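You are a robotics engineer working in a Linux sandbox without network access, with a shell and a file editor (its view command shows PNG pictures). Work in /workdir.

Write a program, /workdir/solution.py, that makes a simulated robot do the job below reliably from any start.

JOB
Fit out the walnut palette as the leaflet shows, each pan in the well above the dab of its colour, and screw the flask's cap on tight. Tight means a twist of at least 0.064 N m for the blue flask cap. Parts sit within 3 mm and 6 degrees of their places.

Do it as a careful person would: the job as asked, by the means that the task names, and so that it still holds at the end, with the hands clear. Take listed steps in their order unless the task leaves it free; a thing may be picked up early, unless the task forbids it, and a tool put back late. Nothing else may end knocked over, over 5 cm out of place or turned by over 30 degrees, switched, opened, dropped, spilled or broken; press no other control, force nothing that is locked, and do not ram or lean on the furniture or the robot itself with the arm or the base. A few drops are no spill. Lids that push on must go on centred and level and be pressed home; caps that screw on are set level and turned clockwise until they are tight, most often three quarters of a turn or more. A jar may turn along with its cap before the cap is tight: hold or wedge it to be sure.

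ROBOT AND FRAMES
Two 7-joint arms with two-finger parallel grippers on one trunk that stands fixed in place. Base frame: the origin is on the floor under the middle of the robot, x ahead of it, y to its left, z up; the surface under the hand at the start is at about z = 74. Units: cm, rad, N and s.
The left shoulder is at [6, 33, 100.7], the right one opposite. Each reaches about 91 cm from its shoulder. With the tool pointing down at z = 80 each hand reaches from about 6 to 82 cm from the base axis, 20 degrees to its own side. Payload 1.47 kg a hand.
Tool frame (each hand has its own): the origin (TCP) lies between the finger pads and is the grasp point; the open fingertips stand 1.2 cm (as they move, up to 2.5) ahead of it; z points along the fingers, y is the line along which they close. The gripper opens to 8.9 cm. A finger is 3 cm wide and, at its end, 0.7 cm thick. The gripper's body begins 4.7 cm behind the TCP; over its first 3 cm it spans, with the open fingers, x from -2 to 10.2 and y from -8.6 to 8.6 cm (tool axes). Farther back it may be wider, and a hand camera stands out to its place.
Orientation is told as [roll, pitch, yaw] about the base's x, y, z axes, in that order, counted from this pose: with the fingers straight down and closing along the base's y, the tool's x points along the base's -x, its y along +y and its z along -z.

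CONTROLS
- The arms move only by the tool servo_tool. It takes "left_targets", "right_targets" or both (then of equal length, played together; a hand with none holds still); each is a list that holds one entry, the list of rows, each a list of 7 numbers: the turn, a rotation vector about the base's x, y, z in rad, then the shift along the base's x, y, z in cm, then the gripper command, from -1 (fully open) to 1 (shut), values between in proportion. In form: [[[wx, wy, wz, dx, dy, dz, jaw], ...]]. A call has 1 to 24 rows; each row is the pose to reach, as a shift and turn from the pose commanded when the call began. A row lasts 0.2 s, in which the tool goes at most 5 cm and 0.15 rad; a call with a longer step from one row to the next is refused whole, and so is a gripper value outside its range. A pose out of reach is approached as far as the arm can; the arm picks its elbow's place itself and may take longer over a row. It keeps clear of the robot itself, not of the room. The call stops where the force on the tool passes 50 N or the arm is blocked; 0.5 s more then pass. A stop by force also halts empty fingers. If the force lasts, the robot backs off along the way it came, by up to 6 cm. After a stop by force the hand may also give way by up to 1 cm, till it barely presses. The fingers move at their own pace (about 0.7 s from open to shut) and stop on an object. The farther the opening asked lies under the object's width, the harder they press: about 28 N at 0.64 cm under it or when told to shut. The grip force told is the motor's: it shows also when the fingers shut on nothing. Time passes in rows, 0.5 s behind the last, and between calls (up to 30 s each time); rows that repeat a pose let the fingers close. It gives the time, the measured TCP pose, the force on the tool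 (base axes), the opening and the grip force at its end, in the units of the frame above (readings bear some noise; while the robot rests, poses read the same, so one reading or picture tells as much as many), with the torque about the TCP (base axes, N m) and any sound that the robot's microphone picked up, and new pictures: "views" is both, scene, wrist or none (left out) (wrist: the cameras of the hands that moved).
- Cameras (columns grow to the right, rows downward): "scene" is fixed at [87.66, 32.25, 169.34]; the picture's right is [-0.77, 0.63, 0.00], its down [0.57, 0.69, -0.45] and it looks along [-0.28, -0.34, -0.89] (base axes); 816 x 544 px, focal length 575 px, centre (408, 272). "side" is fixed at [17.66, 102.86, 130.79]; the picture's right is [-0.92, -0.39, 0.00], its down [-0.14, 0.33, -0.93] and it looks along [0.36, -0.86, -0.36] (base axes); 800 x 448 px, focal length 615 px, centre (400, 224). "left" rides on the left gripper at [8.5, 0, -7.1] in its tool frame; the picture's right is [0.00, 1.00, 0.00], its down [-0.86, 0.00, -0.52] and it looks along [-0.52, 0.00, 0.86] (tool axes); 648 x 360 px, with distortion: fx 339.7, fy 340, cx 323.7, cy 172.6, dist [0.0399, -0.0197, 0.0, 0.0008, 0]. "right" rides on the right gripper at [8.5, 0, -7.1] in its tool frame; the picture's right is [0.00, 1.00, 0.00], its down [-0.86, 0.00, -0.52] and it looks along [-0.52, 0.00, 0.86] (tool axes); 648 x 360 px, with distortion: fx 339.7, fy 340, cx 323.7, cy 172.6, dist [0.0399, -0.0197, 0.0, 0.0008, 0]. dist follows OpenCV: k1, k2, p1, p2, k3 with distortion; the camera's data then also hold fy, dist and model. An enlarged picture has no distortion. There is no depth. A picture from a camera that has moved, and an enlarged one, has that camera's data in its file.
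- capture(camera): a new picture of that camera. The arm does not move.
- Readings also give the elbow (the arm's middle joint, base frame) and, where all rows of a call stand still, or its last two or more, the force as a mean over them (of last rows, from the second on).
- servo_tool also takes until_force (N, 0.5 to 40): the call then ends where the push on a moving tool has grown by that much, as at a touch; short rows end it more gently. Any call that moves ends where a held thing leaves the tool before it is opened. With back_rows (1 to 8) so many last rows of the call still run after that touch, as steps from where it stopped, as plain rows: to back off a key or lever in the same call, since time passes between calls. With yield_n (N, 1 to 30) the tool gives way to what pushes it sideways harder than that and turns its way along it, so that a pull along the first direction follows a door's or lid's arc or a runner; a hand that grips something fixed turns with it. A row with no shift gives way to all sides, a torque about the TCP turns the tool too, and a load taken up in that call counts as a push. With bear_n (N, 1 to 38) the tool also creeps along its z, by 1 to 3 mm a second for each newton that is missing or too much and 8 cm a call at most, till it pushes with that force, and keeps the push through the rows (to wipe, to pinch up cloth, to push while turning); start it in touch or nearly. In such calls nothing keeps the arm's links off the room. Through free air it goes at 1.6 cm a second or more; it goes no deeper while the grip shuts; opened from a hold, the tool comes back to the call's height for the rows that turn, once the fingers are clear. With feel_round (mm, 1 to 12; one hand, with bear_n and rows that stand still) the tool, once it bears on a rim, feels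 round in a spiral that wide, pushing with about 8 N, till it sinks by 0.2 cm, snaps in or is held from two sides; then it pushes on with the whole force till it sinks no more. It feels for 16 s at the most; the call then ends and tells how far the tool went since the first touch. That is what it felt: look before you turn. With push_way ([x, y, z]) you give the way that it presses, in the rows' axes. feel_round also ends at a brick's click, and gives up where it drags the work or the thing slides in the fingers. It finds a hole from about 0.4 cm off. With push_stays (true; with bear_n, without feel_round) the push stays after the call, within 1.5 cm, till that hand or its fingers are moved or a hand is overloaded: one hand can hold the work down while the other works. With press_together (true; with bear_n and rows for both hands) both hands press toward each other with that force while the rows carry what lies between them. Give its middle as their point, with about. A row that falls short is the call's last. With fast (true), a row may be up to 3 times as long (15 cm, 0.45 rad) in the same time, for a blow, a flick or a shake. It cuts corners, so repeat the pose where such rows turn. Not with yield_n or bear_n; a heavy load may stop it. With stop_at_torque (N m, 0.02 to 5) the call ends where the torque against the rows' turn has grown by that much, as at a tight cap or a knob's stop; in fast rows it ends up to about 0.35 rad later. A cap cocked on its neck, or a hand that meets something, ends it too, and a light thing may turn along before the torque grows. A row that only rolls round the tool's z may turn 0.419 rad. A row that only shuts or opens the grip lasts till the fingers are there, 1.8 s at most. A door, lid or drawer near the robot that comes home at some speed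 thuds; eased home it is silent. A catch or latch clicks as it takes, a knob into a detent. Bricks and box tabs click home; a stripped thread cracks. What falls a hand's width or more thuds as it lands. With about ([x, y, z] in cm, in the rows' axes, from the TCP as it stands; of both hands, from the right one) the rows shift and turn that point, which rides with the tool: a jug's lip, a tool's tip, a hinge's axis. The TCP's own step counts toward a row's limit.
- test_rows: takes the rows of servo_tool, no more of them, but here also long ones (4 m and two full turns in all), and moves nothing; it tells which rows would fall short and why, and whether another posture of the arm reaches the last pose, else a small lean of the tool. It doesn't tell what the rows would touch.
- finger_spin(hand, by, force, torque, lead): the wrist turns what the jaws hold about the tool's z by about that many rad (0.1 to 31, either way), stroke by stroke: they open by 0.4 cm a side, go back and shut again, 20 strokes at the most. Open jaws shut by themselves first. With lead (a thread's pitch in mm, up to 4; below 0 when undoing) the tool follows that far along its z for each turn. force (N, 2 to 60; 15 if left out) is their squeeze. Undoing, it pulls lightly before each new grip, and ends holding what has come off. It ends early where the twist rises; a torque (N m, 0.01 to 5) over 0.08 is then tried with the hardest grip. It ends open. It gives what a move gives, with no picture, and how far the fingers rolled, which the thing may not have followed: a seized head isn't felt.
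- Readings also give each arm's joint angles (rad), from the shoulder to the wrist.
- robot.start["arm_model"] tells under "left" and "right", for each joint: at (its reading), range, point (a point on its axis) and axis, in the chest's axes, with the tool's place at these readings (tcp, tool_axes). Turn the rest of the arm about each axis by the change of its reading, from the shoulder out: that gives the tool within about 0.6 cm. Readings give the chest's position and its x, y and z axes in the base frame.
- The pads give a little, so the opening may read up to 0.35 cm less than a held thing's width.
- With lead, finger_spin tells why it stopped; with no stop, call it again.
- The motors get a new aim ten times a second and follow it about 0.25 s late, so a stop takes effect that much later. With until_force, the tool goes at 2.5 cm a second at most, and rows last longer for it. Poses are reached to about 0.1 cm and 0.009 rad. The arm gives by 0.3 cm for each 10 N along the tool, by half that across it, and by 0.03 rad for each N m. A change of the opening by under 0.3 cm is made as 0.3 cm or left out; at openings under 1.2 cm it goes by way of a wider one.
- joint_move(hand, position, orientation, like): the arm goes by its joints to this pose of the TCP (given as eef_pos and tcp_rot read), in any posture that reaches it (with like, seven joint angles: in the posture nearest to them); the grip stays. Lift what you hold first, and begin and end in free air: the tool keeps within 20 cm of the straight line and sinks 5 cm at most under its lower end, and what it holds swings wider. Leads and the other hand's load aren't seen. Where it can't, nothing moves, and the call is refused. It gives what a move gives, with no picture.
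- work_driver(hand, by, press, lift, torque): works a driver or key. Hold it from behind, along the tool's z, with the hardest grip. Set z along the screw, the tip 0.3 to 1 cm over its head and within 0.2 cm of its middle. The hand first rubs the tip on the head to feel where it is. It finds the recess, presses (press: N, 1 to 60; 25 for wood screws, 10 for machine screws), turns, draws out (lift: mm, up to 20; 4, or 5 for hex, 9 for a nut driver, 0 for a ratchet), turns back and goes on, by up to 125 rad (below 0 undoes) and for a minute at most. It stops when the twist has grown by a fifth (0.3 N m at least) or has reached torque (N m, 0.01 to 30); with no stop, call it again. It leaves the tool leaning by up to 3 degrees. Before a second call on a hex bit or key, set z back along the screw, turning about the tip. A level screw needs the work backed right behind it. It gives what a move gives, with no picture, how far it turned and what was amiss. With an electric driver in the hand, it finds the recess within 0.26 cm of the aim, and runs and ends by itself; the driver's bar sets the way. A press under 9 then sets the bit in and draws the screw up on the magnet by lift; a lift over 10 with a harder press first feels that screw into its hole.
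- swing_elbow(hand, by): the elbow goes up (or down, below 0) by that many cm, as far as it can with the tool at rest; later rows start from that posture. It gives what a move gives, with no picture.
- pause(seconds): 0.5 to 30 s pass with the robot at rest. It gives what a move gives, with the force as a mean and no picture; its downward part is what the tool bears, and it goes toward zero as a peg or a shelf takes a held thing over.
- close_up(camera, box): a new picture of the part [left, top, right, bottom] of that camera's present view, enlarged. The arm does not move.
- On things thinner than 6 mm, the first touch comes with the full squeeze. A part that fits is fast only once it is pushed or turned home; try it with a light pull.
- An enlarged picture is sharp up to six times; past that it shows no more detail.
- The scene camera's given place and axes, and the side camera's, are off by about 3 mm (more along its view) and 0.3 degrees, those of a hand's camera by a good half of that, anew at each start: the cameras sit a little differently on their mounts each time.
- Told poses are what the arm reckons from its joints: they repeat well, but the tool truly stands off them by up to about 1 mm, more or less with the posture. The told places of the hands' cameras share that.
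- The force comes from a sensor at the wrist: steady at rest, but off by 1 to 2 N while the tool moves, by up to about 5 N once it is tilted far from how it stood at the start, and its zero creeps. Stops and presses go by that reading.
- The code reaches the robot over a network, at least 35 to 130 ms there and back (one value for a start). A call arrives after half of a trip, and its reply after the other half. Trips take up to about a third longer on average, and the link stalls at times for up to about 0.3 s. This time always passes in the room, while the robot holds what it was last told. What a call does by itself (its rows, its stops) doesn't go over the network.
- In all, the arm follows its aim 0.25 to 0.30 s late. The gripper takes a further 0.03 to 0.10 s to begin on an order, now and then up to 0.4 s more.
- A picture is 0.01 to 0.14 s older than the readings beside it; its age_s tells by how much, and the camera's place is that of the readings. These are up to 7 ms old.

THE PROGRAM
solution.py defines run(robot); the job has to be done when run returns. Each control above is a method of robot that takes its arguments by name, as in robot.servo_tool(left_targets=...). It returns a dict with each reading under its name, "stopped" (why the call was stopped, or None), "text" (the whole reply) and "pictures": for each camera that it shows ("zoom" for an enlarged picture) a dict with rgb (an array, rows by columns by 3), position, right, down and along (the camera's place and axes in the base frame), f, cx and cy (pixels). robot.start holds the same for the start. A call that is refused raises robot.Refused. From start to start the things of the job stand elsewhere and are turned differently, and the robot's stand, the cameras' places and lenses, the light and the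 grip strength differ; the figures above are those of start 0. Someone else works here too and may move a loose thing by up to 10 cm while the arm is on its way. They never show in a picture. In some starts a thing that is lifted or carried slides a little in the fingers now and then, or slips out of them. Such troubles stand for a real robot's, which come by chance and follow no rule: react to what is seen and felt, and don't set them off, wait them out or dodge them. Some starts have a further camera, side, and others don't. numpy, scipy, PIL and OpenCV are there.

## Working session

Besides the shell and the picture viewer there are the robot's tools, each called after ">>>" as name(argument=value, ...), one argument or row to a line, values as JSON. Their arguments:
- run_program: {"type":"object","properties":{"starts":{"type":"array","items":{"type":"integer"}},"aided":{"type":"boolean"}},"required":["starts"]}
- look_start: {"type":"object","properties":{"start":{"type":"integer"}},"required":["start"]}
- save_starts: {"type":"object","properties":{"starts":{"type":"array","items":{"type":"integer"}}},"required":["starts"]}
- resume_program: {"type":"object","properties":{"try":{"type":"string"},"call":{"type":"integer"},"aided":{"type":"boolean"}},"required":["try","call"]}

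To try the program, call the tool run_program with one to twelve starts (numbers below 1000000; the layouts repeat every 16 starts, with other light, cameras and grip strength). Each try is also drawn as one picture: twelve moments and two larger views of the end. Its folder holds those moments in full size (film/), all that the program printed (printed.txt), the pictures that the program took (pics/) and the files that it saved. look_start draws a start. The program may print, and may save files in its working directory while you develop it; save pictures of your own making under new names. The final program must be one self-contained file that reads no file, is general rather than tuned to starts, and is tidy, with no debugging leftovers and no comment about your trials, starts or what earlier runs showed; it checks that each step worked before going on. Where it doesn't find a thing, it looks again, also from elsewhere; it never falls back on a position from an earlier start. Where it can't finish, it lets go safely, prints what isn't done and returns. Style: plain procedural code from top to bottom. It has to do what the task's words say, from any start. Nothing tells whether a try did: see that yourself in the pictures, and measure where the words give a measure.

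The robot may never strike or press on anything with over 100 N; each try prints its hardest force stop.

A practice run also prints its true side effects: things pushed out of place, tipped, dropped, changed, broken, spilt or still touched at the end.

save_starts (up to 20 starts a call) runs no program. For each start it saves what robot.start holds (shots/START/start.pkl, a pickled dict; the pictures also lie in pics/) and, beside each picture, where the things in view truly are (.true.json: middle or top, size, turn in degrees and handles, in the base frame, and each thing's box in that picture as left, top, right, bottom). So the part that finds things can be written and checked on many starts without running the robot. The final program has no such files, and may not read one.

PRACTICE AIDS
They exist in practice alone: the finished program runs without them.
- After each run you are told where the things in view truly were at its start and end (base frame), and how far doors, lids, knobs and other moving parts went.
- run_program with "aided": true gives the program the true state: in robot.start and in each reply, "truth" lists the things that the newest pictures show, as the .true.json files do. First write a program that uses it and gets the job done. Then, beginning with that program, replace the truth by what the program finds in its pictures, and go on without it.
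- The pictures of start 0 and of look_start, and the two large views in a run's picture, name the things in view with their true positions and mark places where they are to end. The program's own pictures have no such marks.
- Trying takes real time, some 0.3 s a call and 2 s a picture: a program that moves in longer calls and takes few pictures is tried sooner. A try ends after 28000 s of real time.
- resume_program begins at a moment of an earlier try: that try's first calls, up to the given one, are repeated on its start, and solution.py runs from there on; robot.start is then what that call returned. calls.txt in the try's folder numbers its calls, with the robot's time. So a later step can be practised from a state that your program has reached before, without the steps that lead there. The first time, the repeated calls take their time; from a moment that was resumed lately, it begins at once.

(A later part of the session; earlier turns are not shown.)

```bash
cd /workdir && cat dev/p3_arm.py dev/p4_plan.py
```

```text
# ---------------------------------------------------------------- the arms

HANDS = {'left': 1, 'right': -1}
OPEN = 8.9
DOWN = np.diag([-1.0, 1.0, -1.0, 1.0])


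def arm_of(start, hand):
    model, chest = start['arm_model'][hand], pose(start['chest position'])
    chest[:3, :3] = np.array(start['chest axes']).T
    tool = pose(model['tcp'])
    tool[:3, :3] = np.array(model['tool_axes']).T
    return {'at': np.array(model['at']), 'range': np.array(model['range']), 'points': apply(chest, model['point']),
            'axes': np.array(model['axis']) @ chest[:3, :3].T, 'tool': chest @ tool}


def forward(arm, joints):
    """The tool's pose at these joint angles, and how it changes with each of them."""
    chain, axes, points = np.eye(4), [], []
    for axis, point, angle in zip(arm['axes'], arm['points'], joints - arm['at']):
        axes.append(chain[:3, :3] @ axis)
        points.append(apply(chain, point))
        link = pose(vector=axis * angle)
        link[:3, 3] = point - link[:3, :3] @ point
        chain = chain @ link
    tool = chain @ arm['tool']
    return tool, np.hstack([np.cross(axes, tool[:3, 3] - points), 30 * np.array(axes)]).T


def azimuth(arm, tool):
    return np.arctan2(*(tool[1::-1, 3] - arm['points'][0, 1::-1]))


def posture(arm, tool):
    """Joint angles that reach this pose with the elbow on top, or None."""
    joints, free = np.array([0, 0.3, 0, 1.7, 0, 1.3, 0]), [0, 1, 3, 4, 5, 6]
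    joints[0] = (azimuth(arm, tool) - azimuth(arm, forward(arm, joints)[0])) * np.sign(arm['axes'][0, 2])
    reached, slopes = forward(arm, joints)
    joints[6] = np.arctan2(tool[:3, 0] @ reached[:3, 1], tool[:3, 0] @ reached[:3, 0]) * np.sign(slopes[3:, 6] @ reached[:3, 2])
    for _ in range(14):
        reached, slopes = forward(arm, joints)
        error = np.r_[tool[:3, 3] - reached[:3, 3], 30 * turn_vector(tool[:3, :3] @ reached[:3, :3].T)]
        if np.linalg.norm(error) < 0.05:
            joints[6] = wrap(joints[6])
            return joints if np.all((joints > arm['range'][:, 0] + 0.05) & (joints < arm['range'][:, 1] - 0.05)) else None
        change = np.linalg.solve(slopes[:, free].T @ slopes[:, free] + np.eye(6), slopes[:, free].T @ error)
        joints[free] += change / max(1, np.abs(change).max() / 0.4)
    return None


def camera_pose(shot):
    matrix = pose(shot['position'])
    matrix[:3, :3] = np.array([shot['right'], shot['down'], shot['along']]).T
    return matrix


def note_readings(job, reply):
    for hand, arm in job['arms'].items():
        arm['now'] = pose(reply[hand + '_eef_pos'], Rotation.from_euler('xyz', reply[hand + '_tcp_rot']).as_rotvec()) @ DOWN
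        arm['width'], arm['squeeze'] = reply[hand + '_width'], reply[hand + '_finger_force']
        arm['joints'] = np.array(reply[hand + '_joint angles'])  # DBG
    job['t'] = reply['t']  # DBG
    return reply


def look(job, hand, part=None):
    """A picture from a hand's camera, enlarged to a part [left, top, right, bottom] of its view if one is given."""
    arm, robot = job['arms'][hand], job['robot']
    shot = robot.close_up(camera=hand, box=part)['pictures']['zoom'] if part else robot.capture(camera=hand)['pictures'][hand]
    arm['now'] = camera_pose(shot) @ np.linalg.inv(arm['mount'])
    picture = prepare(shot, arm['now'], arm['width'])
    picture['eye'] -= arm['now'][:3, :3] @ arm['offset']
    return picture


def look_closely(job, hand, picture, points):
    height, width = picture['rgb'].shape[:2]
    pixels = np.clip(project(picture, points), 0, (width, height))
    half = np.clip(0.58 * (np.ptp(pixels, axis=0) / (width, height)).max(), 0.15, 0.5) * np.array([width, height])
    middle = np.clip((pixels.min(axis=0) + pixels.max(axis=0)) / 2, half, (width, height) - half)
    return look(job, hand, [int(edge) for edge in np.r_[middle - half, middle + half]])


def lean_and_wrist(arm, tool):
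    """The tool's lean as a level rotation vector, and how far its camera is turned from pointing away from the shoulder."""
    lean = np.cross((0, 0, -1), tool[:3, 2])
    lean /= np.sinc(np.arccos(np.clip(-tool[2, 2], -1, 1)) / np.pi)
    camera = turn(-lean) @ tool[:3, 0]
    return lean, wrap(np.arctan2(camera[1], camera[0]) - azimuth(arm, tool))


def between(arm, start, goal, step):
    """Poses along the straight line to the goal, turning the way that the wrist's range allows."""
    (lean, wrist), (last_lean, last_wrist) = lean_and_wrist(arm, start), lean_and_wrist(arm, goal)
    yaw, last_yaw = azimuth(arm, start) + wrist + np.pi, azimuth(arm, goal) + last_wrist + np.pi
    angle = abs(last_yaw - yaw) + np.linalg.norm(last_lean - lean)
    count = int(max(np.linalg.norm(goal[:3, 3] - start[:3, 3]) / step, angle / 0.12)) + 1
    return [pose(start[:3, 3] + share * (goal[:3, 3] - start[:3, 3]), lean + share * (last_lean - lean))
            @ level(0, 0, 0, yaw + share * (last_yaw - yaw)) @ DOWN for share in np.arange(1, count + 1) / count]


def send(job, hand, poses, **options):
    arm = job['arms'][hand]
    rows = [[*turn_vector(where[:3, :3] @ arm['now'][:3, :3].T), *(where[:3, 3] - arm['now'][:3, 3]), arm['jaw']] for where in poses]
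    return note_readings(job, job['robot'].servo_tool(**{hand + '_targets': [np.array(rows).tolist()]}, **options))


def glide(job, hand, goal, step=3.5, **options):
    """Moves the tool straight to the goal. Returns False if something stopped it."""
    arm = job['arms'][hand]
    for _ in range(6):
        path = between(arm, arm['now'], goal, step)
        reply = send(job, hand, path[:24], **options)
        if reply['stopped']:
            say(job, 'stop', hand, reply['stopped'], arm['now'][:3, 3], goal[:3, 3], arm['joints']) if not options else None  # DBG
            return False
        if len(path) <= 24:
            return True
    return False


def rise(job, hand, height):
    return glide(job, hand, shifted(job['arms'][hand]['now'], (0, 0, height)), 2.0)


def set_opening(job, hand, width):
    arm = job['arms'][hand]
    arm['jaw'] = float(np.clip(1 - 2 * width / OPEN, -1, 1))
    send(job, hand, [arm['now']])
    return arm['width']


def staging(arm, tool):
    """An upright pose in free air, above the tool's pose or nearer to the shoulder."""
    shoulder, heading = arm['points'][0, :2], azimuth(arm, tool)
    radius = np.clip(np.linalg.norm(tool[:2, 3] - shoulder), 28, 60)
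    x, y = shoulder + radius * np.array([np.cos(heading), np.sin(heading)])
    wrist = np.clip(lean_and_wrist(arm, tool)[1], -2.75, 2.75)
    return level(x, y, max(tool[2, 3], TABLE_Z + 22), heading + wrist + np.pi) @ DOWN


def swing(job, hand, goal):
    """Takes an empty hand through free air to a high pose, by its joints."""
    arm = job['arms'][hand]
    if arm['now'][2, 3] < TABLE_Z + 20:
        if arm['now'][2, 3] < TABLE_Z + 9.5:
            rise(job, hand, TABLE_Z + 10 - arm['now'][2, 3])
        glide(job, hand, staging(arm, arm['now']))
    joints = posture(arm, goal)
    try:
        orientation = Rotation.from_matrix((goal @ DOWN)[:3, :3]).as_euler('xyz')
        reply = job['robot'].joint_move(hand=hand, position=goal[:3, 3].tolist(), orientation=orientation.tolist(),
                                        **({} if joints is None else {'like': joints.tolist()}))
    except job['robot'].Refused as refusal:
        say(job, 'refused', hand, goal[:3, 3], refusal)  # DBG
        return glide(job, hand, goal)
    return not note_readings(job, reply)['stopped']


def park(job, hand):
    goal = level(33, 43 * HANDS[hand], TABLE_Z + 31, 1.2 * HANDS[hand]) @ DOWN
    if np.linalg.norm(job['arms'][hand]['now'][:3, 3] - goal[:3, 3]) > 2:
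        swing(job, hand, goal)


def travel(job, hand, goal):
    """Parks the other hand and takes this empty one to the goal from above."""
    arm = job['arms'][hand]
    park(job, 'left' if hand == 'right' else 'right')
    above = staging(arm, goal)
    near = apart(arm['now'], goal) < 4 and len(between(arm, arm['now'], goal, 3.5)) < 5
    if not near and not swing(job, hand, above):
        return False
    return (not near and np.allclose(above, goal, atol=0.01)) or glide(job, hand, goal)


# ---------------------------------------------------------------- planning

HOVER = 7.0
LEANS = (0.0, 0.2, -0.2, 0.42, 0.6, 0.75)


def cloud(kind, where):
    """Points that fill a thing."""
    length, width, height = SIZES[kind]
    lines = [np.linspace(-size / 2, size / 2, int(size / 0.45) + 2) for size in (length, width)]
    points = np.array(list(itertools.product(*lines, (height,) if kind == 'palette' else (0, height / 2, height))))
    if not PERIODS[kind]:
        points[:, :2] /= np.maximum(1, np.linalg.norm(points[:, :2], axis=1, keepdims=True) / (length / 2))
    return apply(where, points)


def footprint(kind, where, margin):
    local = apply(np.linalg.inv(where), CELLS)
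    return np.all(np.abs(local - (0, 0, SIZES[kind][2] / 2)) < SIZES[kind] / 2 + margin, axis=2)


def obstacles(job, leave=None, with_palette=True):
    """Points of all that a hand must keep clear of. Beyond the bare table, leaflets and walls are taken to rise steeply."""
    things = [(KINDS[name], thing['pose']) for name, thing in loose_parts(job).items()]
    known = np.any([footprint(kind, where, 1.3) for kind, where in things + [('palette', job['palette'])]], axis=0)
    bare = grey_opening((job['bare'] > 0.35 * job['seen']) | known, 5)
    edge = grey_opening(grey_closing((bare * CELLS[..., 0]).max(axis=0), 23), 15)
    beyond = CELLS[..., 0] - grey_erosion(edge, 7) - 0.8
    clutter = cv2.erode(((job['bare'] == 0) & (job['seen'] > 0) & ~known).astype(np.uint8), np.ones((2, 2), np.uint8)) > 0
    heights = np.where(beyond > 0, np.minimum(1.75 * beyond, 26), 2.6 * (clutter & (CELLS[..., 0] > 24)))
    points = [(CELLS + heights[..., None] * (0, 0, 1))[heights > 0]]
    points += [cloud(KINDS[name], thing['pose']) for name, thing in loose_parts(job).items() if name != leave]
    points += [cloud(KINDS[name], job['palette'] @ where) for name, where in job['placed'].items() if name != leave]
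    return np.vstack(points + [cloud('palette', job['palette'])] * with_palette)


def hand_boxes(width, opening):
    """Lowest and highest corners of boxes round one half of a hand whose fingers move between two openings."""
    tip = fingertip(width)
    return np.array([((-1.58, width / 2, -4.7), (1.58, opening / 2 + 0.7, tip)),
                     ((-1.7, width / 2, -4.7), (1.7, opening / 2 + 1.0, tip - 1.6)),
                     ((-1.9, 0, -4.7), (1.9, max(opening / 2 + 1.6, 5.0), tip - 4.6)),
                     ((-2.2, 0, -12), (2.2, 6.5 + opening / 4, -4.7)), ((0, 0, -12), (10.4, 3.0, -4.7)), ((-5, 0, -35), (5, 5, -7.7))])


def headroom(tool, width, opening):
    """How high the hand's lowest corner is over the table."""
    boxes = hand_boxes(width, opening)
    boxes[:, 0, 1] = -boxes[:, 1, 1]
    return tool[2, 3] + (boxes * tool[2, :3]).min(axis=1).sum(axis=1).min() - TABLE_Z


def clearance(points, tool, width, opening, load=None):
    """The least gap between the points and a hand, with the points of its load."""
    near = points[np.abs(points[:, :2] - tool[:2, 3]).max(axis=1) < 17]
    local = apply(np.linalg.inv(tool), near)
    folded = np.column_stack([local[:, 0], np.abs(local[:, 1]), local[:, 2]])
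    gaps = [np.maximum(low - folded, folded - high).max(axis=1).min(initial=9) for low, high in hand_boxes(width, opening)]
    if load is not None:
        gaps.append(np.maximum(load.min(axis=0) - local, local - load.max(axis=0)).max(axis=1).min(initial=9))
    return min(gaps)


def crowding(gap):
    return np.inf if gap < -0.1 else 1.5 * max(0.0, 0.35 - gap) + 0.7 * max(0.0, 0.8 - gap)


def strain(arm, tool, points, width, opening):
    """How awkward it is to work at this pose and above it; infinite where it can't be done."""
    if abs(lean_and_wrist(arm, tool)[1]) > 2.75 or np.linalg.norm((tool[:3, 3] - 28 * tool[:3, 2] - arm['points'][0])[:2]) > 76:
        return np.inf
    poses = [tool, shifted(tool, (0, 0, HOVER))]
    cost = crowding(min(clearance(points, where, width, opening) for where in poses))
    for where in poses:
        joints = posture(arm, where) if cost < np.inf else None
        if joints is None or abs(joints[6]) > 2.75 or joints[3] < 0.78:
            return np.inf
        cost += 0.5 * max(0.0, abs(joints[6]) - 2.2) + max(0.0, 1.15 - joints[3])
    return cost


def grips(kind, lean, final):
    """Ways to hold a part with this lean: the tool's pose in the part's frame, the width held and a cost."""
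    quarters = {'pan': (0, 2) if final else (0, 1, 2, 3), 'dish': (1, 3), 'brush': (0, 2),
                'cup': np.arange(8) / 2, 'cap': np.arange(8) / 2}.get(kind, (0, 1, 2, 3))
    for quarter in quarters:
        width = 1.12 if kind == 'brush' else SIZES[kind][1 - int(quarter) % 2]
        height = (GRIP_HEIGHTS[kind] if final or kind == 'flask' else min(GRIP_HEIGHTS[kind], 0.3)) + 1.45 * abs(np.sin(lean))
        for shift in (0, 0.4, -0.4) if kind == 'pan' else (0,):
            tool = (level(-1.5 * (kind == 'brush'), 0, 0, quarter * np.pi / 2) @ pose((shift - lean, 0, height), (0, lean, 0))
                    @ DOWN @ pose((0, 0, -fingertip(width))))
            yield {'tool': tool, 'width': width, 'opening': width + 1.5, 'cost': 4 * abs(lean) + 0.5 * abs(shift) + 0.15 * width}


def variants(kind, where):
    """The poses in which a part looks the same."""
    return [where @ level(0, 0, 0, yaw) for yaw in np.arange(0, 2 * np.pi - 0.01, PERIODS[kind] or np.pi / 4)]


def picks(job, kind, source, lean, final, points):
    for (hand, arm), grip in itertools.product(job['arms'].items(), grips(kind, lean, final)):
        for roll in (0, 0.2, -0.2) if kind == 'brush' and not lean else (0,):
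            rolled = pose((0, 0, 0.6 + 0.9 * abs(roll)), (roll, 0, 0)) @ pose((0, 0, -0.6))
            cost = strain(arm, source @ rolled @ grip['tool'], points, grip['width'], grip['opening'])
            if cost < np.inf:
                yield dict(grip, hand=hand, take=rolled @ grip['tool'], cost=grip['cost'] + cost + 5 * abs(roll))


def best_move(job, name, source, goals, final, points, goal_points, limit=np.inf):
    """The cheapest way for one hand to take a part from the source to one of the goals, or None."""
    kind, best = KINDS[name], None
    for lean in LEANS:
        if 4 * abs(lean) >= limit or (final and abs(lean) > (0 if kind == 'cap' else 0.3)):
            break
        for pick in sorted(picks(job, kind, source, lean, final, points), key=lambda pick: pick['cost']):
            arm = job['arms'][pick['hand']]
            for goal in goals:
                if pick['cost'] < limit:
                    cost = pick['cost'] + strain(arm, goal @ pick['tool'], goal_points, pick['width'], pick['width'] + 0.7)
                    cost += 0.05 * abs(lean_and_wrist(arm, goal @ pick['tool'])[1] - lean_and_wrist(arm, source @ pick['take'])[1])
                    if cost < limit:
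                        best, limit = dict(pick, goal=goal, cost=cost, final=final), cost
    return best


def free_spots(kind, points, start, end):
    """Places on the table with room for a part and a hand, those on the way first."""
    spots = [np.array([x, y]) for x in range(32, 64, 3) for y in range(-36, 37, 3)]
    rooms = [np.linalg.norm(points[:, :2] - spot, axis=1).min() - SIZES[kind].max() / 2 for spot in spots]
    costs = [np.linalg.norm(spot - start[:2, 3]) + np.linalg.norm(spot - end[:2, 3]) + 0.6 * np.linalg.norm(spot - (38, 0))
             + 8 * max(0.0, 4.5 - room) for spot, room in zip(spots, rooms)]
    return [spots[i] for i in np.argsort(costs) if rooms[i] > 1.5]


def plan(job, name, source):
    """The next move for a part: into its place if one hand can do that well, else to a spot from where one can."""
    kind, seat = KINDS[name], job['palette'] @ seat_of(job, name)
    points, seat_points = obstacles(job, name), obstacles(job, name, with_palette=False)
    direct = best_move(job, name, source, variants(kind, seat), True, points, seat_points)
    limit = direct['cost'] - 1.2 if direct else np.inf
    if limit < 1.0:
        return direct
    for x, y in free_spots(kind, points, source, seat)[:12:2]:
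        onward = []
        for yaw in np.arange(0, PERIODS[kind] or 0.1, np.pi / 4):
            move = best_move(job, name, level(x, y, TABLE_Z, yaw), variants(kind, seat), True, points, seat_points, limit)
            onward += [(move['cost'], level(x, y, TABLE_Z, yaw))] if move else []
        least = min((cost for cost, _ in onward), default=0)
        goals = [goal for cost, spot in onward if cost < least + 0.4 for goal in variants(kind, spot)]
        relay = goals and best_move(job, name, source, goals, False, points, points, limit - least + 0.6)
        if relay:
            return relay
    return direct


def seat_of(job, name):
    """Where a part is to end, in the palette's frame."""
    if name == 'cap':
        return seat_of(job, 'flask') @ pose((0, 0, 5.3))
    return level(*job['seats'][name], PALETTE_HEIGHT - DEPTHS[KINDS[name]], 0)
```

```bash
cd /workdir && cat dev/p4_rescue.py dev/dbg.py dev/build.py dev/off.py tmp/show.py tmp/summ.py
```

```text
# ---------------------------------------------------------------- planning for parts that have fallen

def closing_axes(kind, source):
    """The lines along which the fingers may close on a part: direction, width, and the share of its body that they can bear on."""
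    length, width, height = SIZES[kind]
    if kind == 'brush':
        axes = [((0, 1, 0), 1.12, (1, 0.3, 0.3))]
    elif PERIODS[kind]:
        axes = [((1, 0, 0), length, 1), ((0, 1, 0), width, 1), ((0, 0, 1), height, (0.5, 0.3, 1) if kind == 'flask' else 1)]
    else:
        angles = np.arctan2(source[2, 1], source[2, 0]) + np.arange(4) * np.pi / 4
        axes = [((np.cos(angle), np.sin(angle), 0), width, (0.3, 0.3, 1)) for angle in angles] + [((0, 0, 1), height, 1)]
    return [(sign * source[:3, :3] @ axis, size, share) for axis, size, share in axes for sign in (1, -1) if abs(source[2, :3] @ axis) < 0.7]


def downward(across):
    """The steepest way down that is square to the line along which the fingers close."""
    way = np.array([0, 0, -1]) + across[2] * across
    return way / np.linalg.norm(way)


def rescue_grips(kind, source, points):
    """The better ways to grip a part that lies anyhow, for each line of closing and each lean."""
    body, own = max(SHAPES[kind], key=lambda body: np.ptp(body, axis=0).prod()), cloud(kind, source)
    middle, half = (body.max(axis=0) + body.min(axis=0)) / 2, np.ptp(body, axis=0) / 2
    near = points[np.linalg.norm(points[:, :2] - source[:2, 3], axis=1) < 16]
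    for across, width, share in closing_axes(kind, source):
        flesh = apply(source, middle + half * share * np.array(list(itertools.product(np.linspace(-0.85, 0.85, 6), repeat=3))))
        centre = apply(source, middle)
        base, tip, options = pose(centre + across * (across @ (middle_of(kind, source) - centre))), fingertip(width), []
        base[:3, :3] = np.column_stack([np.cross(across, downward(across)), across, downward(across)])
        foot = apply(np.linalg.inv(base), own)[:, 2].max()
        for lean, height, shift in itertools.product((0, 0.25, -0.25, 0.5, -0.5, 0.75, 1.0), (0.05, 0.25, 0.55, 0.9, 1.4, 2.0, 2.7),
                                                     (0, 0.5, -0.5, 1.0, -1.0, 1.6, -1.6, 2.4, -2.4)):
            tool = base @ pose((shift + lean, 0, foot - height - 1.45 * abs(np.sin(lean))), (0, lean, 0)) @ pose((0, 0, -tip))
            x, _, z = apply(np.linalg.inv(tool), flesh).T
            bite = np.mean((np.abs(x) < 1.5) & (z < tip - 0.05))
            if bite > 0.1 and headroom(tool, width, width + 1.0) > 0.0 and clearance(own, tool, width + 1.0, width + 1.0) > 0.3:
                options.append((lean, tool, bite))
        most, ranked = max((bite for _, _, bite in options), default=0), {}
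        for (lean, tool, bite), opening in itertools.product(options, np.minimum(width + np.array([1.5, 0.8]), OPEN)):
            if bite > (0.25 if share == 1 else 0.55) * most:
                cost = 2 * (1 - bite / most) + abs(lean) + 3 * abs(across[2]) + 0.5 * (width + 1.5 - opening)
                cost += 2 * max(0.0, 0.2 - headroom(tool, width, opening))
                grip = {'take': np.linalg.inv(source) @ tool, 'width': width, 'opening': opening, 'cost': cost}
                ranked.setdefault(lean, []).append((cost + crowding(clearance(near, tool, width, opening)), grip))
        for entries in ranked.values():
            yield from [grip for cost, grip in sorted(entries, key=lambda entry: entry[0])[:4] if cost < np.inf]


def landings(kind, held, width):
    """Costs and poses, over the origin, in which to set a held part down so that it ends as nearly upright as it can."""
    options = []
    for lean in np.arange(-0.55, 1.11, 0.05):
        tool = DOWN @ pose(vector=(0, lean, 0))
        where, (face, sure) = tool @ held, face_up(kind, tool @ held)
        lowest = np.vstack(bodies_of(kind, where))[:, 2].min()
        fall = max(0.0, 0.1 + lowest - TABLE_Z - headroom(tool, width, width + 0.7))
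        turns = 1 - (abs(face[2]) if kind == 'sponge' else face[2])
        if sure > 0.3 and fall < 0.9:
            cost = 8 * turns + 3 * np.arccos(min(where[2, :3] @ face, 1)) + 2 * fall + abs(lean) + 0.3 * np.abs(face) @ SIZES[kind]
            options.append((cost, shifted(where, (*-middle_of(kind, where)[:2], TABLE_Z + fall - lowest))))
    return sorted(options, key=lambda option: option[0])[:9:2]


def best_landing(arm, options, held, width, points, spots, limit=np.inf):
    """The cost and the pose of the landing that suits this arm best, if one costs less than the limit."""
    best = (limit, None)
    for (cost, where), (rank, spot), yaw in itertools.product(options, enumerate(spots), np.arange(8) * np.pi / 4):
        if cost + 0.2 * rank < best[0] - 0.1:
            goal = level(*spot, 0, yaw) @ where
            total = cost + 0.2 * rank + strain(arm, goal @ np.linalg.inv(held), points, width, width + 0.7)
            best = (total, goal) if total < best[0] else best
    return best


def rescue(job, name, source):
    """The move that takes a part which lies anyhow to a free spot, turning it up on the way; or None."""
    kind, points = KINDS[name], obstacles(job, name)
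    spots, tries, best, limit = free_spots(kind, points, source, source)[:9:3], [], None, np.inf
    for grip in rescue_grips(kind, source, points):
        options = landings(kind, np.linalg.inv(grip['take']), grip['width'])
        tries += [(grip['cost'] + options[0][0], grip, options)] if options else []
    for (least, grip, options), (hand, arm) in itertools.product(sorted(tries, key=lambda entry: entry[0]), job['arms'].items()):
        cost = grip['cost'] + (strain(arm, source @ grip['take'], points, grip['width'], grip['opening']) if least < limit else np.inf)
        if cost < np.inf:
            onward, goal = best_landing(arm, options, np.linalg.inv(grip['take']), grip['width'], points, spots, limit - cost)
            if goal is not None:
                best, limit = dict(grip, tool=grip['take'], hand=hand, goal=goal, final=False, cost=cost + onward), cost + onward
    return best
import pickle, time
np.set_printoptions(precision=3, suppress=True, linewidth=250)
class Log:
    def __init__(s,robot):
        s.r=robot; s.start=robot.start; s.Refused=robot.Refused; s.log=[('start',{},s.strip(robot.start))]
    def strip(s,r):
        o={k:v for k,v in r.items() if k!='pictures'}
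        o['pictures']={c:{a:b for a,b in p.items() if a!='rgb'} for c,p in (r.get('pictures') or {}).items()}
        return o
    def __getattr__(s,n):
        f=getattr(s.r,n)
        def g(**k):
            r=f(**k); s.log.append((n,k,s.strip(r)))
            if len(s.log)%40==0: s.save()
            return r
        return g
    def save(s): pickle.dump(s.log,open('log.pkl','wb'))
def say(job,*a): print('[%d %.0f]'%(len(getattr(job.get('robot'),'log',[]))-1,job.get('t',0)),*a,flush=True)
import sys,glob,re
src=''.join(open(f).read() for f in sorted(glob.glob('/workdir/dev/p[0-9]_*.py')))
if 'final' in sys.argv:
    src=''.join(l for l in src.splitlines(True) if not l.rstrip().endswith('# DBG'))
    src=src.replace('.Refused as refusal:','.Refused:')
else:
    src+='\n\n'+open('/workdir/dev/dbg.py').read()
    for f in sys.argv[1:]: src+='\n'+open(f).read()
compile(src,'solution.py','exec'); open('/workdir/solution.py','w').write(src); print(len(src.splitlines()),'lines')
import sys,glob,json,pickle,time,os
sys.path.insert(0,'/workdir')
from mont import mont
for f in sorted(glob.glob('/workdir/dev/p[0-9]_*.py')): exec(compile(open(f).read(),f,'exec'))
np.set_printoptions(precision=3,suppress=True,linewidth=200)
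def shot(f):
    c=json.load(open(f.replace('.png','.json'))); c['rgb']=cv2.imread(f)[:,:,::-1].copy(); return c
def tool_of(c):
    r,d,a=[np.array(c[k]) for k in('right','down','along')]; s=0.5172; k=np.sqrt(1-s*s)
    T=np.eye(4); T[:3,0]=-k*d-s*a; T[:3,1]=r; T[:3,2]=-s*d+k*a; T[:3,3]=np.array(c['position'])-T[:3,:3]@[8.5,0,-7.1]; return T
def pic(f,w=8.9):
    c=shot(f); p=prepare(c,tool_of(c),w); p['name']=f; p['tool']=tool_of(c); return p
def kindof(n): return 'pan' if 'pan' in n else n.split()[-1]
def truths(run):
    L=pickle.load(open(run+'/log.pkl','rb')); T={}
    for e in L:
        for t in e[2].get('truth') or []:
            n=t['name'].split()[0] if 'pan' in t['name'] else t['name'].split()[-1]
            if n not in T and kindof(t['name']) in SHAPES: T[n]=(kindof(t['name']),level(*t['centre'][:2],t['foot_top_z'][0],np.radians(t['yaw'])))
    return T
def draw(p,items,s=1,cover=(),crop=None,sp=0.1):
    im=cv2.resize(p['rgb'],None,fx=s,fy=s,interpolation=cv2.INTER_CUBIC).clip(0,255).astype(np.uint8)[:,:,::-1].copy()
    for k,W in items:
        P,_=outline(p,k,W,sp); P=P[in_sight(p,P,cover)]
        for u,v in (project(p,P)+.5)*s-.5: im[int(round(v)),int(round(u))]=(0,255,0)
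    if crop is not None:
        u,v=((project(p,crop[0][None])[0])*s).astype(int); a,b=crop[1:]
        im=cv2.copyMakeBorder(im,b,b,a,a,cv2.BORDER_CONSTANT)[max(v,0):max(v,0)+2*b,max(u,0):max(u,0)+2*a]
    return im
def grid(ims,cols,out,s=1):
    h=max(i.shape[0] for i in ims); w=max(i.shape[1] for i in ims); rows=-(-len(ims)//cols); G=np.zeros((rows*h,cols*w,3),np.uint8)
    for n,i in enumerate(ims): G[n//cols*h:n//cols*h+i.shape[0],n%cols*w:n%cols*w+i.shape[1]]=i
    cv2.imwrite(out,cv2.resize(G,None,fx=s,fy=s,interpolation=cv2.INTER_AREA))
exec(open('/workdir/dev/dbg.py').read())
def callpics(run):
    L=pickle.load(open(run+'/log.pkl','rb'))
    fs=sorted([f for f in glob.glob(run+'/pics/*.png') if not os.path.basename(f).startswith('000')],key=lambda f:int(os.path.basename(f).split('_')[0]))
    idx=[i for i,e in enumerate(L) if i and e[2]['pictures']]
    return L,dict(zip(idx[::-1],fs[::-1]))
import sys
exec(open('/workdir/dev/off.py').read())
L,P=callpics('runs/'+sys.argv[1]); 
ims=[cv2.imread(P[int(i)]) for i in sys.argv[3:]]
ims=[cv2.resize(i,(648,360),interpolation=cv2.INTER_AREA) for i in ims]
for im,i in zip(ims,sys.argv[3:]): cv2.putText(im,i,(5,20),0,0.7,(0,255,0),2)
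grid(ims,int(sys.argv[2]),'tmp/o.png')
import sys,glob,re,collections
W=int(sys.argv[2]) if len(sys.argv)>2 else 150
for d in sorted(glob.glob('/workdir/runs/%s_start*'%sys.argv[1]),key=lambda d:int(d.split('start')[1])):
    if len(sys.argv)>3 and d.split('start')[1] not in sys.argv[3:]: continue
    T=open(d+'/printed.txt').read().splitlines(); print('==',d.split('/')[-1])
    n=collections.Counter(l.split()[3] for l in T if '] insert' in l); print('  tries',' '.join('%s%d'%(k[:3],v) for k,v in n.items() if v>1), 'relays',sum(' relay ' in l for l in T))
    for l in T:
        s=re.sub(r'(\.\d\d)\d',r'\1',re.sub(' +',' ',l)).replace('the commanded pose is now the measured one','').replace('stopped in ','')
        if re.search('stop |FAILED|no grip|Not done|All parts|refused|Trace|Error|RESCUE|FALLEN|REDO|DROP|File ',l) and 'spin' not in l: print('  ',s[:W])
        elif 'hover' in l:
            m=re.search(r'merit (\S+) moved \[(.*?)\]',l); v=[float(x) for x in m[2].split()]
            if max(map(abs,v))>0.8 or float(m[1])<0.6: print('  ',s[:70])
        elif 'SEATED' in l:
            v=[[float(x) for x in g.split()] for g in re.findall(r'\[(.*?)\]',l)[1:]]
            if sum(x*x for x in v[0])>0.17**2 or sum(x*x for x in v[1])>0.055**2 or v[2][0]<0.62: print('  ',s[:100])
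        elif 'spin' in l: print('  ',l.split(']')[0],l[l.index('fingers rolled'):][:80])
```

```bash
cd /workdir && cat dev/p5_job.py
```

```text
# ---------------------------------------------------------------- looking round

# Where the left hand looks from (x, y, heading); the right hand takes the mirrored poses.
SURVEY = ((50, 42, np.pi), (64, 42, np.pi / 2), (56, 22, np.pi / 2), (33, 13, 0), (55, 4, 0), (56, 8, -np.pi / 2), (56, 42, -np.pi / 2))
SECOND_SURVEY = ((45, 15, np.pi), (64, 15, np.pi), (64, 42, np.pi), (42, 35, np.pi / 2), (42, 0, np.pi / 2), (42, 25, -np.pi / 2),
                 (64, 25, -np.pi / 2), (50, 42, -0.6))


def survey(job, stations):
    """Pictures of the whole table from both hands. The open fingers in them tell how each camera really sits."""
    pictures = []
    for hand, side in HANDS.items():
        arm, own = job['arms'][hand], []
        park(job, 'left' if hand == 'right' else 'right')
        set_opening(job, hand, OPEN)
        for x, y, heading in stations:
            if swing(job, hand, level(x, y * side, TABLE_Z + 32, heading * side) @ DOWN):
                own.append(look(job, hand))
        fingers = [fit([(picture, [])], 'fingers', picture['tool'], (0.3, 0.3, 0.3, 0.003, 0.003, 0.003), reach=0.3) for picture in own]
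        if own:
            offset = np.median([(np.linalg.inv(picture['tool']) @ where)[:3, 3] for picture, where in zip(own, fingers)], axis=0)
            arm['offset'] = arm['offset'] + offset
            for picture in own:
                picture['eye'] -= picture['tool'][:3, :3] @ offset
        pictures += own
    absorb(job, pictures)
    return pictures


def views_of(job, place, height, count):
    """Pictures of a place from up to this many sides, each with the hand that gets there more easily."""
    points = obstacles(job)
    for heading in np.array([0, 4, 2, 6, 1, 5, 3, 7]) * np.pi / 4:
        tool = level(*place[:2], TABLE_Z + height, heading) @ pose((8.5 - 0.45 * (height + 7), 0, 0)) @ DOWN
        cost, hand = min((strain(arm, shifted(tool, (0, 0, -3)), points, OPEN, OPEN) + 0.01 * abs(tool[1, 3] - arm['points'][0, 1]), hand)
                         for hand, arm in job['arms'].items())
        if count and cost < np.inf and travel(job, hand, tool):
            count -= 1
            set_opening(job, hand, OPEN)
            yield look(job, hand)


def follow_palette(job, pictures):
    """Brings the palette's pose up to date from pictures that have been absorbed."""
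    if any(track_palette(job, picture, job['palette'], picture['fingers']) for picture in pictures) or find_palette(job, pictures):
        views = [(picture, picture['fingers'] + placed_bodies(job, job['palette'])) for picture in pictures]
        job['palette'] = fit(views, 'palette', job['palette'], (1.0, 1.0, 0.1, 0.003, 0.003, 0.1))


def search_for(job, name):
    """Looks from four sides for a part that may lie anyhow, first where it last was and then round about."""
    for shift in ((0, 0, 0), (0, 18, 0), (0, -18, 0), (-16, 0, 0), (16, 0, 0)):
        place, score, where = job['last'][name][:3, 3] + shift, 0.0, None
        for _ in range(2):
            pictures = list(views_of(job, place, 18, 4))
            absorb(job, pictures)
            pictures = [picture for picture in pictures if picture['table'].any()]
            if not pictures:
                break
            follow_palette(job, pictures)
            score, where = find_fallen(job, name, pictures, place)
            say(job, 'FALLEN', name, len(pictures), 'score %.2f' % score, 'at', middle_of(KINDS[name], where), 'up', where[2, :3], 'on palette', apply(np.linalg.inv(job['palette']), middle_of(KINDS[name], where)), 'from', place)  # DBG
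            if score < 0.4 or score > 0.85 or apart(where, pose(place)) < 7:
                break
            place = middle_of(KINDS[name], where)
        if score > 0.56:
            return where
        if name in loose_parts(job) and loose_parts(job)[name]['merits'][name] > 0.7:
            break
    return None


def locate(job, name):
    """The pose of a part that is still to be placed, or None if it is nowhere to be seen."""
    if name in job['last'] and (name in job['astray'] or name not in loose_parts(job)):
        job['astray'].discard(name)
        where, thing = search_for(job, name), loose_parts(job).get(name)
        if where is not None and not (thing and apart(thing['pose'], where) < 1 and where[2, 2] > 0.99 and where[2, 3] < TABLE_Z + 0.5):
            others = [thing for other, thing in loose_parts(job).items() if other != name]
            job['things'] = [thing for thing in job['things'] if any(thing is other for other in others)
                             or apart(thing['pose'], pose(middle_of(KINDS[name], where))) > SIZES[KINDS[name]].max() / 2]
            job['bare'] += 20 * footprint(KINDS[name], where, 1.5)
            return where
    for stations in (SECOND_SURVEY, SURVEY):
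        if name not in loose_parts(job):
            survey(job, stations)
    return loose_parts(job)[name]['pose'] if name in loose_parts(job) else None


# ---------------------------------------------------------------- handling

# Where a part is aimed, try after try, as shifts along and across the tool.
AIMS = ((-0.03, 0), (-0.1, 0), (0.04, 0), (-0.03, -0.08), (-0.03, 0.08), (-0.17, 0), (0.11, 0))


def sight(job, hand, name, planned):
    """Looks at a standing part from above. Returns its exact pose, or None if it is not where it was."""
    thing = loose_parts(job)[name]
    set_opening(job, hand, OPEN)
    absorb(job, [look(job, hand)])
    say(job, 'hover', name, hand, 'merit %.2f' % thing['merits'][name], 'moved', thing['pose'][:3, 3] - planned[:3, 3], job['arms'][hand]['joints'])  # DBG
    if loose_parts(job).get(name) is not thing or apart(thing['pose'], planned) > 1:
        return None
    return level(*thing['pose'][:2, 3], TABLE_Z, yaw_of(thing['pose'] if PERIODS[thing['kind']] else planned))


def pick_up(job, name, source, move):
    """Goes down round a part, grips it and lifts it a little. Backs off if something is in the way or the width is wrong."""
    hand, kind, width, tool = move['hand'], KINDS[name], move['width'], source @ move['take']
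    arm, down = job['arms'][hand], downward(tool[:3, 1])
    set_opening(job, hand, move['opening'])
    top = -((cloud(kind, source) - apply(tool, (0, 0, fingertip(width)))) @ down).min()
    if glide(job, hand, shifted(tool, -min(top + 2.0, HOVER - 1) * down), 0.5, until_force=8.0):
        glide(job, hand, tool, 0.5, until_force=6.0)
    if arm['now'][2, 3] < tool[2, 3] + 0.25:
        reached = set_opening(job, hand, width - 0.5 if kind == 'sponge' else 0)
        say(job, 'closed %.2f %.1f' % (reached, arm['squeeze']), arm['now'][:3, 3] - tool[:3, 3])  # DBG
        if holding(arm) and (kind == 'sponge' or abs(reached - width) < 0.3):
            job['held'], job['holder'] = name, hand
            job['things'] = [thing for thing in job['things'] if apart(thing['pose'], source) > 1.7]
            job['bare'] += 20 * footprint(kind, source, 1.3)
            rise(job, hand, 1.0)
            return True
        set_opening(job, hand, max(reached + 0.7, move['opening']))
    say(job, 'no grip', arm['now'][:3, 3] - tool[:3, 3])  # DBG
    glide(job, hand, shifted(arm['now'], -HOVER * down), 2.0)
    return False


def holding(arm):
    return arm['width'] > 0.6 and arm['squeeze'] > 0.7


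def in_hand(job, hand, kind, held, closely):
    """A picture, and the held part's pose in the hand as it shows there (None if it is gone)."""
    picture, pivot = look(job, hand), np.abs(held[1, :3])
    tool = picture['tool']
    expected = tool @ held
    # The size in the picture tells the depth of a part in the hand, unless it is soft or seen end-on.
    depth = 0.002 if kind in ('sponge', 'brush') else 0.3
    if kind == 'sponge':
        kind = 'sponge squeezed along' if pivot[0] > 0.5 else 'sponge squeezed across'
    views = [(picture, [])]
    if closely:
        views.append((look_closely(job, hand, picture, np.vstack(bodies_of(kind, expected))), []))
    middle = pose(apply(held, (0, 0, SIZES[kind][2] / 2)))
    swung = [tool @ middle @ pose(vector=(0, angle, 0)) @ np.linalg.inv(middle) @ held for angle in np.arange(-6, 7) * 0.1]
    slid = search(picture, kind, swung, tool[:3, ::2][:, :2].T, 1.2, 0.08)[1]
    options = []
    for start, play, bonus in ((expected, 0.002, 0.08), (shifted(expected, slid[:3, 3] - expected[:3, 3]), 0.002, 0.02), (slid, 0.1, 0.0)):
        where = fit(views, kind, start, np.r_[0.3, 0.3, depth, 0.002 + play * pivot[:2], 0.005], reach=0.15)
        options.append((np.mean([support(view, kind, where, [])[0] for view, _ in views]) + bonus, where))
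    score, where = max(options, key=lambda option: option[0])
    job['hand'] = np.array([option[0] for option in options]); job['slid'] = np.r_[(np.linalg.inv(expected) @ where)[:3, 3], turn_vector(np.linalg.inv(expected) @ where)]  # DBG
    return picture, np.linalg.inv(tool) @ where if score > 0.5 and holding(job['arms'][hand]) else None


def carry(job, hand, name, held, goal):
    """Takes the held part over to the goal, no higher than it has to. Returns whether it got there."""
    arm, load, points = job['arms'][hand], cloud(KINDS[name], held), obstacles(job, name)
    tool, options = goal @ np.linalg.inv(held), []
    for z in max(arm['now'][2, 3], tool[2, 3]) + np.arange(0, 12, 1.0):
        start, end = [shifted(where, (0, 0, z - where[2, 3])) for where in (arm['now'], tool)]
        gap = min(clearance(points, where, arm['width'], arm['width'], load) for where in [start] + between(arm, start, end, 1.5))
        options.append((min(gap, 1.3) - 0.01 * z, start, end))
        if gap > 1.3:
            break
    _, start, end = max(options, key=lambda option: option[0])
    say(job, 'carry z %.1f gap %.2f' % (start[2, 3], _ + 0.01 * start[2, 3]))  # DBG
    return holding(arm) and all(glide(job, hand, where, 2.5) for where in (start, end))


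def let_go(job):
    """Opens the hand that holds a part, or has lost it, and takes it clear."""
    name, hand = job['held'], job['holder']
    arm = job['arms'][hand]
    job['held'], job['last'][name] = None, arm['now'] @ pose((0, 0, 2))
    set_opening(job, hand, arm['width'] + (1.2 if name == 'sponge' else 0.7))
    rise(job, hand, HOVER)


def lower_and_let_go(job):
    """Lowers a part that is still in the hand until it rests on something, and lets go."""
    arm = job['arms'][job['holder']]
    if holding(arm):
        depth = headroom(arm['now'], arm['width'], arm['width']) + 0.1
        glide(job, job['holder'], shifted(arm['now'], (0, 0, -depth)), 0.3, until_force=3.0)
    let_go(job)


def put_down(job, hand, name, held, goal):
    """Sets the held part on the table. Returns whether it stayed in the hand until then."""
    arrived = carry(job, hand, name, held, shifted(goal, (0, 0, 1)))
    lower_and_let_go(job)
    return arrived


def put_aside(job, hand, name, held):
    """Takes a part that won't go in back to the table, to grip it anew."""
    arm, points, goal = job['arms'][hand], obstacles(job, name), None
    if holding(arm):
        spots = free_spots(KINDS[name], points, arm['now'], arm['now'])[:9:3]
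        goal = best_landing(arm, landings(KINDS[name], held, arm['width']), held, arm['width'], points, spots)[1]
    if goal is None:
        lower_and_let_go(job)
    else:
        put_down(job, hand, name, held, goal)


def over_palette(job, hand, name, held, seat):
    """Carries the held part over its seat, wherever the palette now is. Returns its pose in the hand, or None."""
    kind = KINDS[name]
    above = shifted(seat, (0, 0, DEPTHS[kind] + 2.5 + 0.5 * (kind == 'cap')))
    for _ in range(3):
        believed = job['palette']
        if not carry(job, hand, name, held, believed @ above):
            return None
        picture, held = in_hand(job, hand, kind, held, False)
        if held is None:
            return None
        found = track_palette(job, picture, believed, picture['fingers'] + bodies_of(kind, picture['tool'] @ held))
        say(job, 'over', name, found, np.array(job['quality']), job['palette'][:3, 3] - believed[:3, 3], job['hand'], 'slid', job['slid'])  # DBG
        if found and apart(job['palette'], believed) < 1.5:
            return held
        if not found:
            glide(job, hand, staging(job['arms'][hand], job['arms'][hand]['now']))
            picture = look(job, hand)
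            find_table(picture)
            find_palette(job, [picture], bodies_of(kind, picture['tool'] @ held))
    return None


def line_up(job, hand, name, held, aim):
    """Steers the held part to a pose in the palette's frame, measuring both in the same pictures."""
    kind, arm = KINDS[name], job['arms'][hand]
    glide(job, hand, shifted(job['palette'] @ aim, (0, 0, 0.1)) @ np.linalg.inv(held), 0.5, until_force=6.0)
    for _ in range(6):
        picture, held = in_hand(job, hand, kind, held, True)
        if held is None or not track_palette(job, picture, job['palette'], picture['fingers'] + bodies_of(kind, picture['tool'] @ held), 0.4):
            return None
        error = np.linalg.inv(picture['tool'] @ held) @ job['palette'] @ aim
        say(job, '  line', error[:3, 3], turn_vector(error), 'held', held[:3, 3], job['hand'], np.array(job['quality']), '%.2f' % job['palette'][2, 3])  # DBG
        close = np.abs(np.r_[error[:2, 3], 0.5 * error[2, 3], 6 * turn_vector(error)]).max() < 0.11
        share = 0.5 if close else 1.0
        glide(job, hand, picture['tool'] @ held @ pose(share * error[:3, 3], share * turn_vector(error)) @ np.linalg.inv(held))
        if close:
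            break
    return held


def still_to_go(job, hand, held, seat):
    """How high the held part's foot is over its seat."""
    return (np.linalg.inv(job['palette']) @ job['arms'][hand]['now'] @ held)[2, 3] - seat[2, 3]


def wiggle(job, hand):
    """Bears down lightly while the hand goes round a small spiral and back to its middle."""
    steps = np.arange(24)
    radii = np.minimum(np.minimum(0.03 + 0.01 * steps, 0.12), 0.04 * steps[::-1])
    shifts = radii[:, None] * np.column_stack([np.cos(steps * np.pi / 3), np.sin(steps * np.pi / 3), 0 * steps])
    send(job, hand, [shifted(job['arms'][hand]['now'], shift) for shift in shifts], bear_n=3.0, push_way=[0, 0, -1])


def insert(job, hand, name, held, seat):
    """Lowers the held part into its seat; where it catches on the rim, wiggles it in or tries again a little to one side."""
    kind, arm = KINDS[name], job['arms'][hand]
    depth = DEPTHS[kind]
    # The fingers meet the palette before the brush is right down; it drops the rest of the way into its groove.
    slack = 0.6 if kind == 'brush' else 0.11 + 0.45 * (depth - 0.4)
    for aim in AIMS:
        aside = job['palette'][:2, :2].T @ arm['now'][:2, :2] @ aim
        held = line_up(job, hand, name, held, shifted(seat, (*aside, depth + 0.2)))
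        if held is None:
            return False
        glide(job, hand, shifted(arm['now'], (0, 0, -still_to_go(job, hand, held, seat) - 0.12)), 0.15, until_force=3.0)
        first = still_to_go(job, hand, held, seat)  # DBG
        if still_to_go(job, hand, held, seat) > 0.1 and kind != 'brush' and holding(arm):
            wiggle(job, hand)
        say(job, 'insert', name, aim, 'left %.2f %.2f' % (first, still_to_go(job, hand, held, seat)))  # DBG
        if still_to_go(job, hand, held, seat) < slack and holding(arm):
            return True
        rise(job, hand, depth + 0.3 - still_to_go(job, hand, held, seat))
    return False


def cap_seat(job, hand, held, seat):
    """Where the held cap rests on the thread of the flask's neck, as the hand's camera shows the flask."""
    picture = dict(look(job, hand), relief=relief_of(job, 'flask'))
    cover = picture['fingers'] + bodies_of('cap', picture['tool'] @ held)
    flask = fit([(picture, cover)], 'flask', job['palette'] @ job['placed']['flask'], (0.1, 0.1, 0.05, 0.003, 0.003, 0.03))
    neck = apply(np.linalg.inv(job['palette']) @ flask, (0, 0, SIZES['flask'][2] - DEPTHS['cap']))
    say(job, 'neck', neck)  # DBG
    return shifted(seat, neck - seat[:3, 3])


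def screw_tight(job, hand):
    """Turns the cap clockwise until it resists. One that sticks at once or never takes hold is unscrewed again."""
    arm, robot, rolled = job['arms'][hand], job['robot'], 0.0
    for _ in range(3):
        reply = note_readings(job, robot.finger_spin(hand=hand, by=16.0, force=25.0, torque=CAP_TORQUE, lead=3.0))
        rolled += reply['fingers rolled']
        say(job, 'spin', reply['text'][-150:].replace(chr(10), ' | '))  # DBG
        if reply['stopped']:
            break
    outcome = reply['stopped'] or ''
    job['tight'] = 'torque' in outcome and rolled > 3
    if not job['tight'] and 'nothing' not in outcome:
        note_readings(job, robot.finger_spin(hand=hand, by=-min(rolled, 16.0) - 4.0, force=25.0, lead=-3.0))
    arm['jaw'] = 1.0 if holding(arm) else 1 - 2 * arm['width'] / OPEN
    return job['tight']


def sits_well(job, name, where):
    """Whether this pose of a part is that of its seat."""
    kind = KINDS[name]
    seat = max(variants(kind, job['palette'] @ seat_of(job, name)), key=lambda goal: np.sum(goal[:3, :3] * where[:3, :3]))
    angles = turn_vector(np.linalg.inv(seat) @ where) * (kind != 'brush', 1, PERIODS[kind] > 0)
    job['sit'] = np.r_[(np.linalg.inv(seat) @ pose(middle_of(kind, where)))[:3, 3] - (0, 0, SIZES[kind][2] / 2), angles]  # DBG
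    return np.linalg.norm(middle_of(kind, where) - middle_of(kind, seat)) < 0.24 and np.linalg.norm(angles) < 0.08


def seen_in_place(job, name, pictures):
    """Whether the pictures show a part sitting in its seat."""
    kind, relief = KINDS[name], relief_of(job, name)
    views = [(dict(picture, relief=relief), picture['fingers']) for picture in pictures]
    where = fit(views, kind, job['palette'] @ seat_of(job, name), (0.3, 0.3, 0.1, 0.05, 0.05, 0.1), reach=0.25)
    edges, shares = np.array([support(picture, kind, where, cover) for picture, cover in views]).T
    sits_well(job, name, where); say(job, 'SEATED', name, job['sit'][:3], job['sit'][3:], np.array([edges @ shares / max(shares.sum(), 1e-9), shares.sum()]))  # DBG
    return edges @ shares > max(0.55 * shares.sum(), 0.1) and sits_well(job, name, where)


def seat_part(job, hand, name, held, seat):
    """Puts the held part into its seat and checks it there, or takes it back to the table. Returns whether it is in."""
    seen = over_palette(job, hand, name, held, seat)
    done = seen is not None and insert(job, hand, name, seen, cap_seat(job, hand, seen, seat) if name == 'cap' else seat)
    if not done or (name == 'cap' and not screw_tight(job, hand)):
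        say(job, 'FAILED', name, holding(job['arms'][hand]))  # DBG
        put_aside(job, hand, name, held if seen is None else seen)
        return False
    let_go(job)
    set_opening(job, hand, OPEN)
    picture = look(job, hand)
    track_palette(job, picture, job['palette'], picture['fingers'] + bodies_of(KINDS[name], job['palette'] @ seat))
    return seen_in_place(job, name, [picture])


def fit_in(job, name):
    """Gets one part into its place, from wherever it lies or falls on the way. Returns whether that worked."""
    for _ in range(14):
        source = locate(job, name)
        if source is None:
            return False
        if sits_well(job, name, source) and (name != 'cap' or job['tight']):
            return True
        standing = name in loose_parts(job) and loose_parts(job)[name]['pose'] is source
        usual = standing and plan(job, name, source)
        move = usual or rescue(job, name, source)
        if not move:
            return False
        say(job, 'PLAN', name, move['hand'], 'final' if move['final'] else 'relay' if usual else 'RESCUE', 'cost %.2f' % move['cost'], source[:2, 3], move['goal'][:2, 3], 'lean %.2f %.2f' % (np.arccos(-(source @ move['take'])[2, 2] * 0.9999), np.arccos(-(move['goal'] @ move['tool'])[2, 2] * 0.9999)), 'w %.1f' % move['width'])  # DBG
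        hand, held, seat = move['hand'], np.linalg.inv(move['tool']), np.linalg.inv(job['palette']) @ move['goal']
        job['last'][name] = pose(middle_of(KINDS[name], source))
        if not travel(job, hand, shifted(source @ move['take'], (0, 0, HOVER))):
            continue
        source = sight(job, hand, name, source) if usual else source
        if source is None:
            continue
        if pick_up(job, name, source, move):
            if move['final'] and seat_part(job, hand, name, held, seat):
                return True
            if not move['final'] and put_down(job, hand, name, held, move['goal']) and usual:
                set_opening(job, hand, OPEN)
                absorb(job, [look(job, hand)])
                continue
        job['astray'].add(name)
        job['unsure'] = True
    return False


def inspect(job):
    """Looks the palette over, and takes the parts that don't seem to sit in it off the list of those placed."""
    pictures = list(views_of(job, job['palette'][:3, 3], 21, 3))
    absorb(job, pictures)
    follow_palette(job, pictures)
    for name in [name for name in job['placed'] if pictures and not seen_in_place(job, name, pictures)]:
        say(job, 'REDO', name)  # DBG
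        job['last'][name] = job['palette'] @ job['placed'].pop(name)
        job['astray'].add(name)


def fit_out(job):
    """Finds the kit and puts the parts in, in the leaflet's order, until all are in or one of them fails."""
    pictures = survey(job, SURVEY)
    if not find_palette(job, pictures):
        pictures = survey(job, SECOND_SURVEY)
        if not find_palette(job, pictures):
            return
    job['seats'] = dict(POCKETS, **read_dabs(job, pictures))
    job['last'] = {name: thing['pose'] for name, thing in loose_parts(job).items()}
    say(job, 'palette', job['palette'][:3, 3], np.degrees(yaw_of(job['palette'])), [job['seats'][n] for n in WARM + COOL] == WELLS, [arm['offset'] for arm in job['arms'].values()])  # DBG
    say(job, {n: (round(t['merits'][n], 2), t['pose'][:2, 3].round(1).tolist()) for n, t in loose_parts(job).items()})  # DBG
    for step, name in enumerate(ORDER):
        job['unsure'] = name == ORDER[-1]
        if not fit_in(job, name):
            return
        job['placed'][name] = seat_of(job, name)
        if job['unsure']:
            inspect(job)
        for earlier in [earlier for earlier in ORDER[:step + 1] if earlier not in job['placed']]:
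            if not fit_in(job, earlier):
                return
            job['placed'][earlier] = seat_of(job, earlier)


def run(robot):
    robot = Log(robot)  # DBG
    job = {'robot': robot, 'arms': {hand: arm_of(robot.start, hand) for hand in HANDS}, 'things': [], 'placed': {}, 'last': {},
           'astray': set(), 'held': None, 'tight': False, 'seen': np.zeros(CELLS.shape[:2], int), 'bare': np.zeros(CELLS.shape[:2], int)}
    note_readings(job, robot.start)
    for hand, arm in job['arms'].items():
        arm.update(jaw=-1.0, offset=np.zeros(3), mount=np.linalg.inv(arm['now']) @ camera_pose(robot.start['pictures'][hand]))
    try:
        fit_out(job)
    except robot.Refused as error:
        print('The robot refused a call:', error)
        if job['held']:
            lower_and_let_go(job)
    except Exception:  # DBG
        import traceback; say(job, traceback.format_exc())  # DBG
    for hand in HANDS:
        park(job, hand)
    missing = [name for name in ORDER if name not in job['placed']]
    print('Not done: ' + ', '.join(missing) if missing else 'All parts are in and the cap is tight.')
    robot.save()  # DBG
    print(' ' * 2500)  # DBG
```

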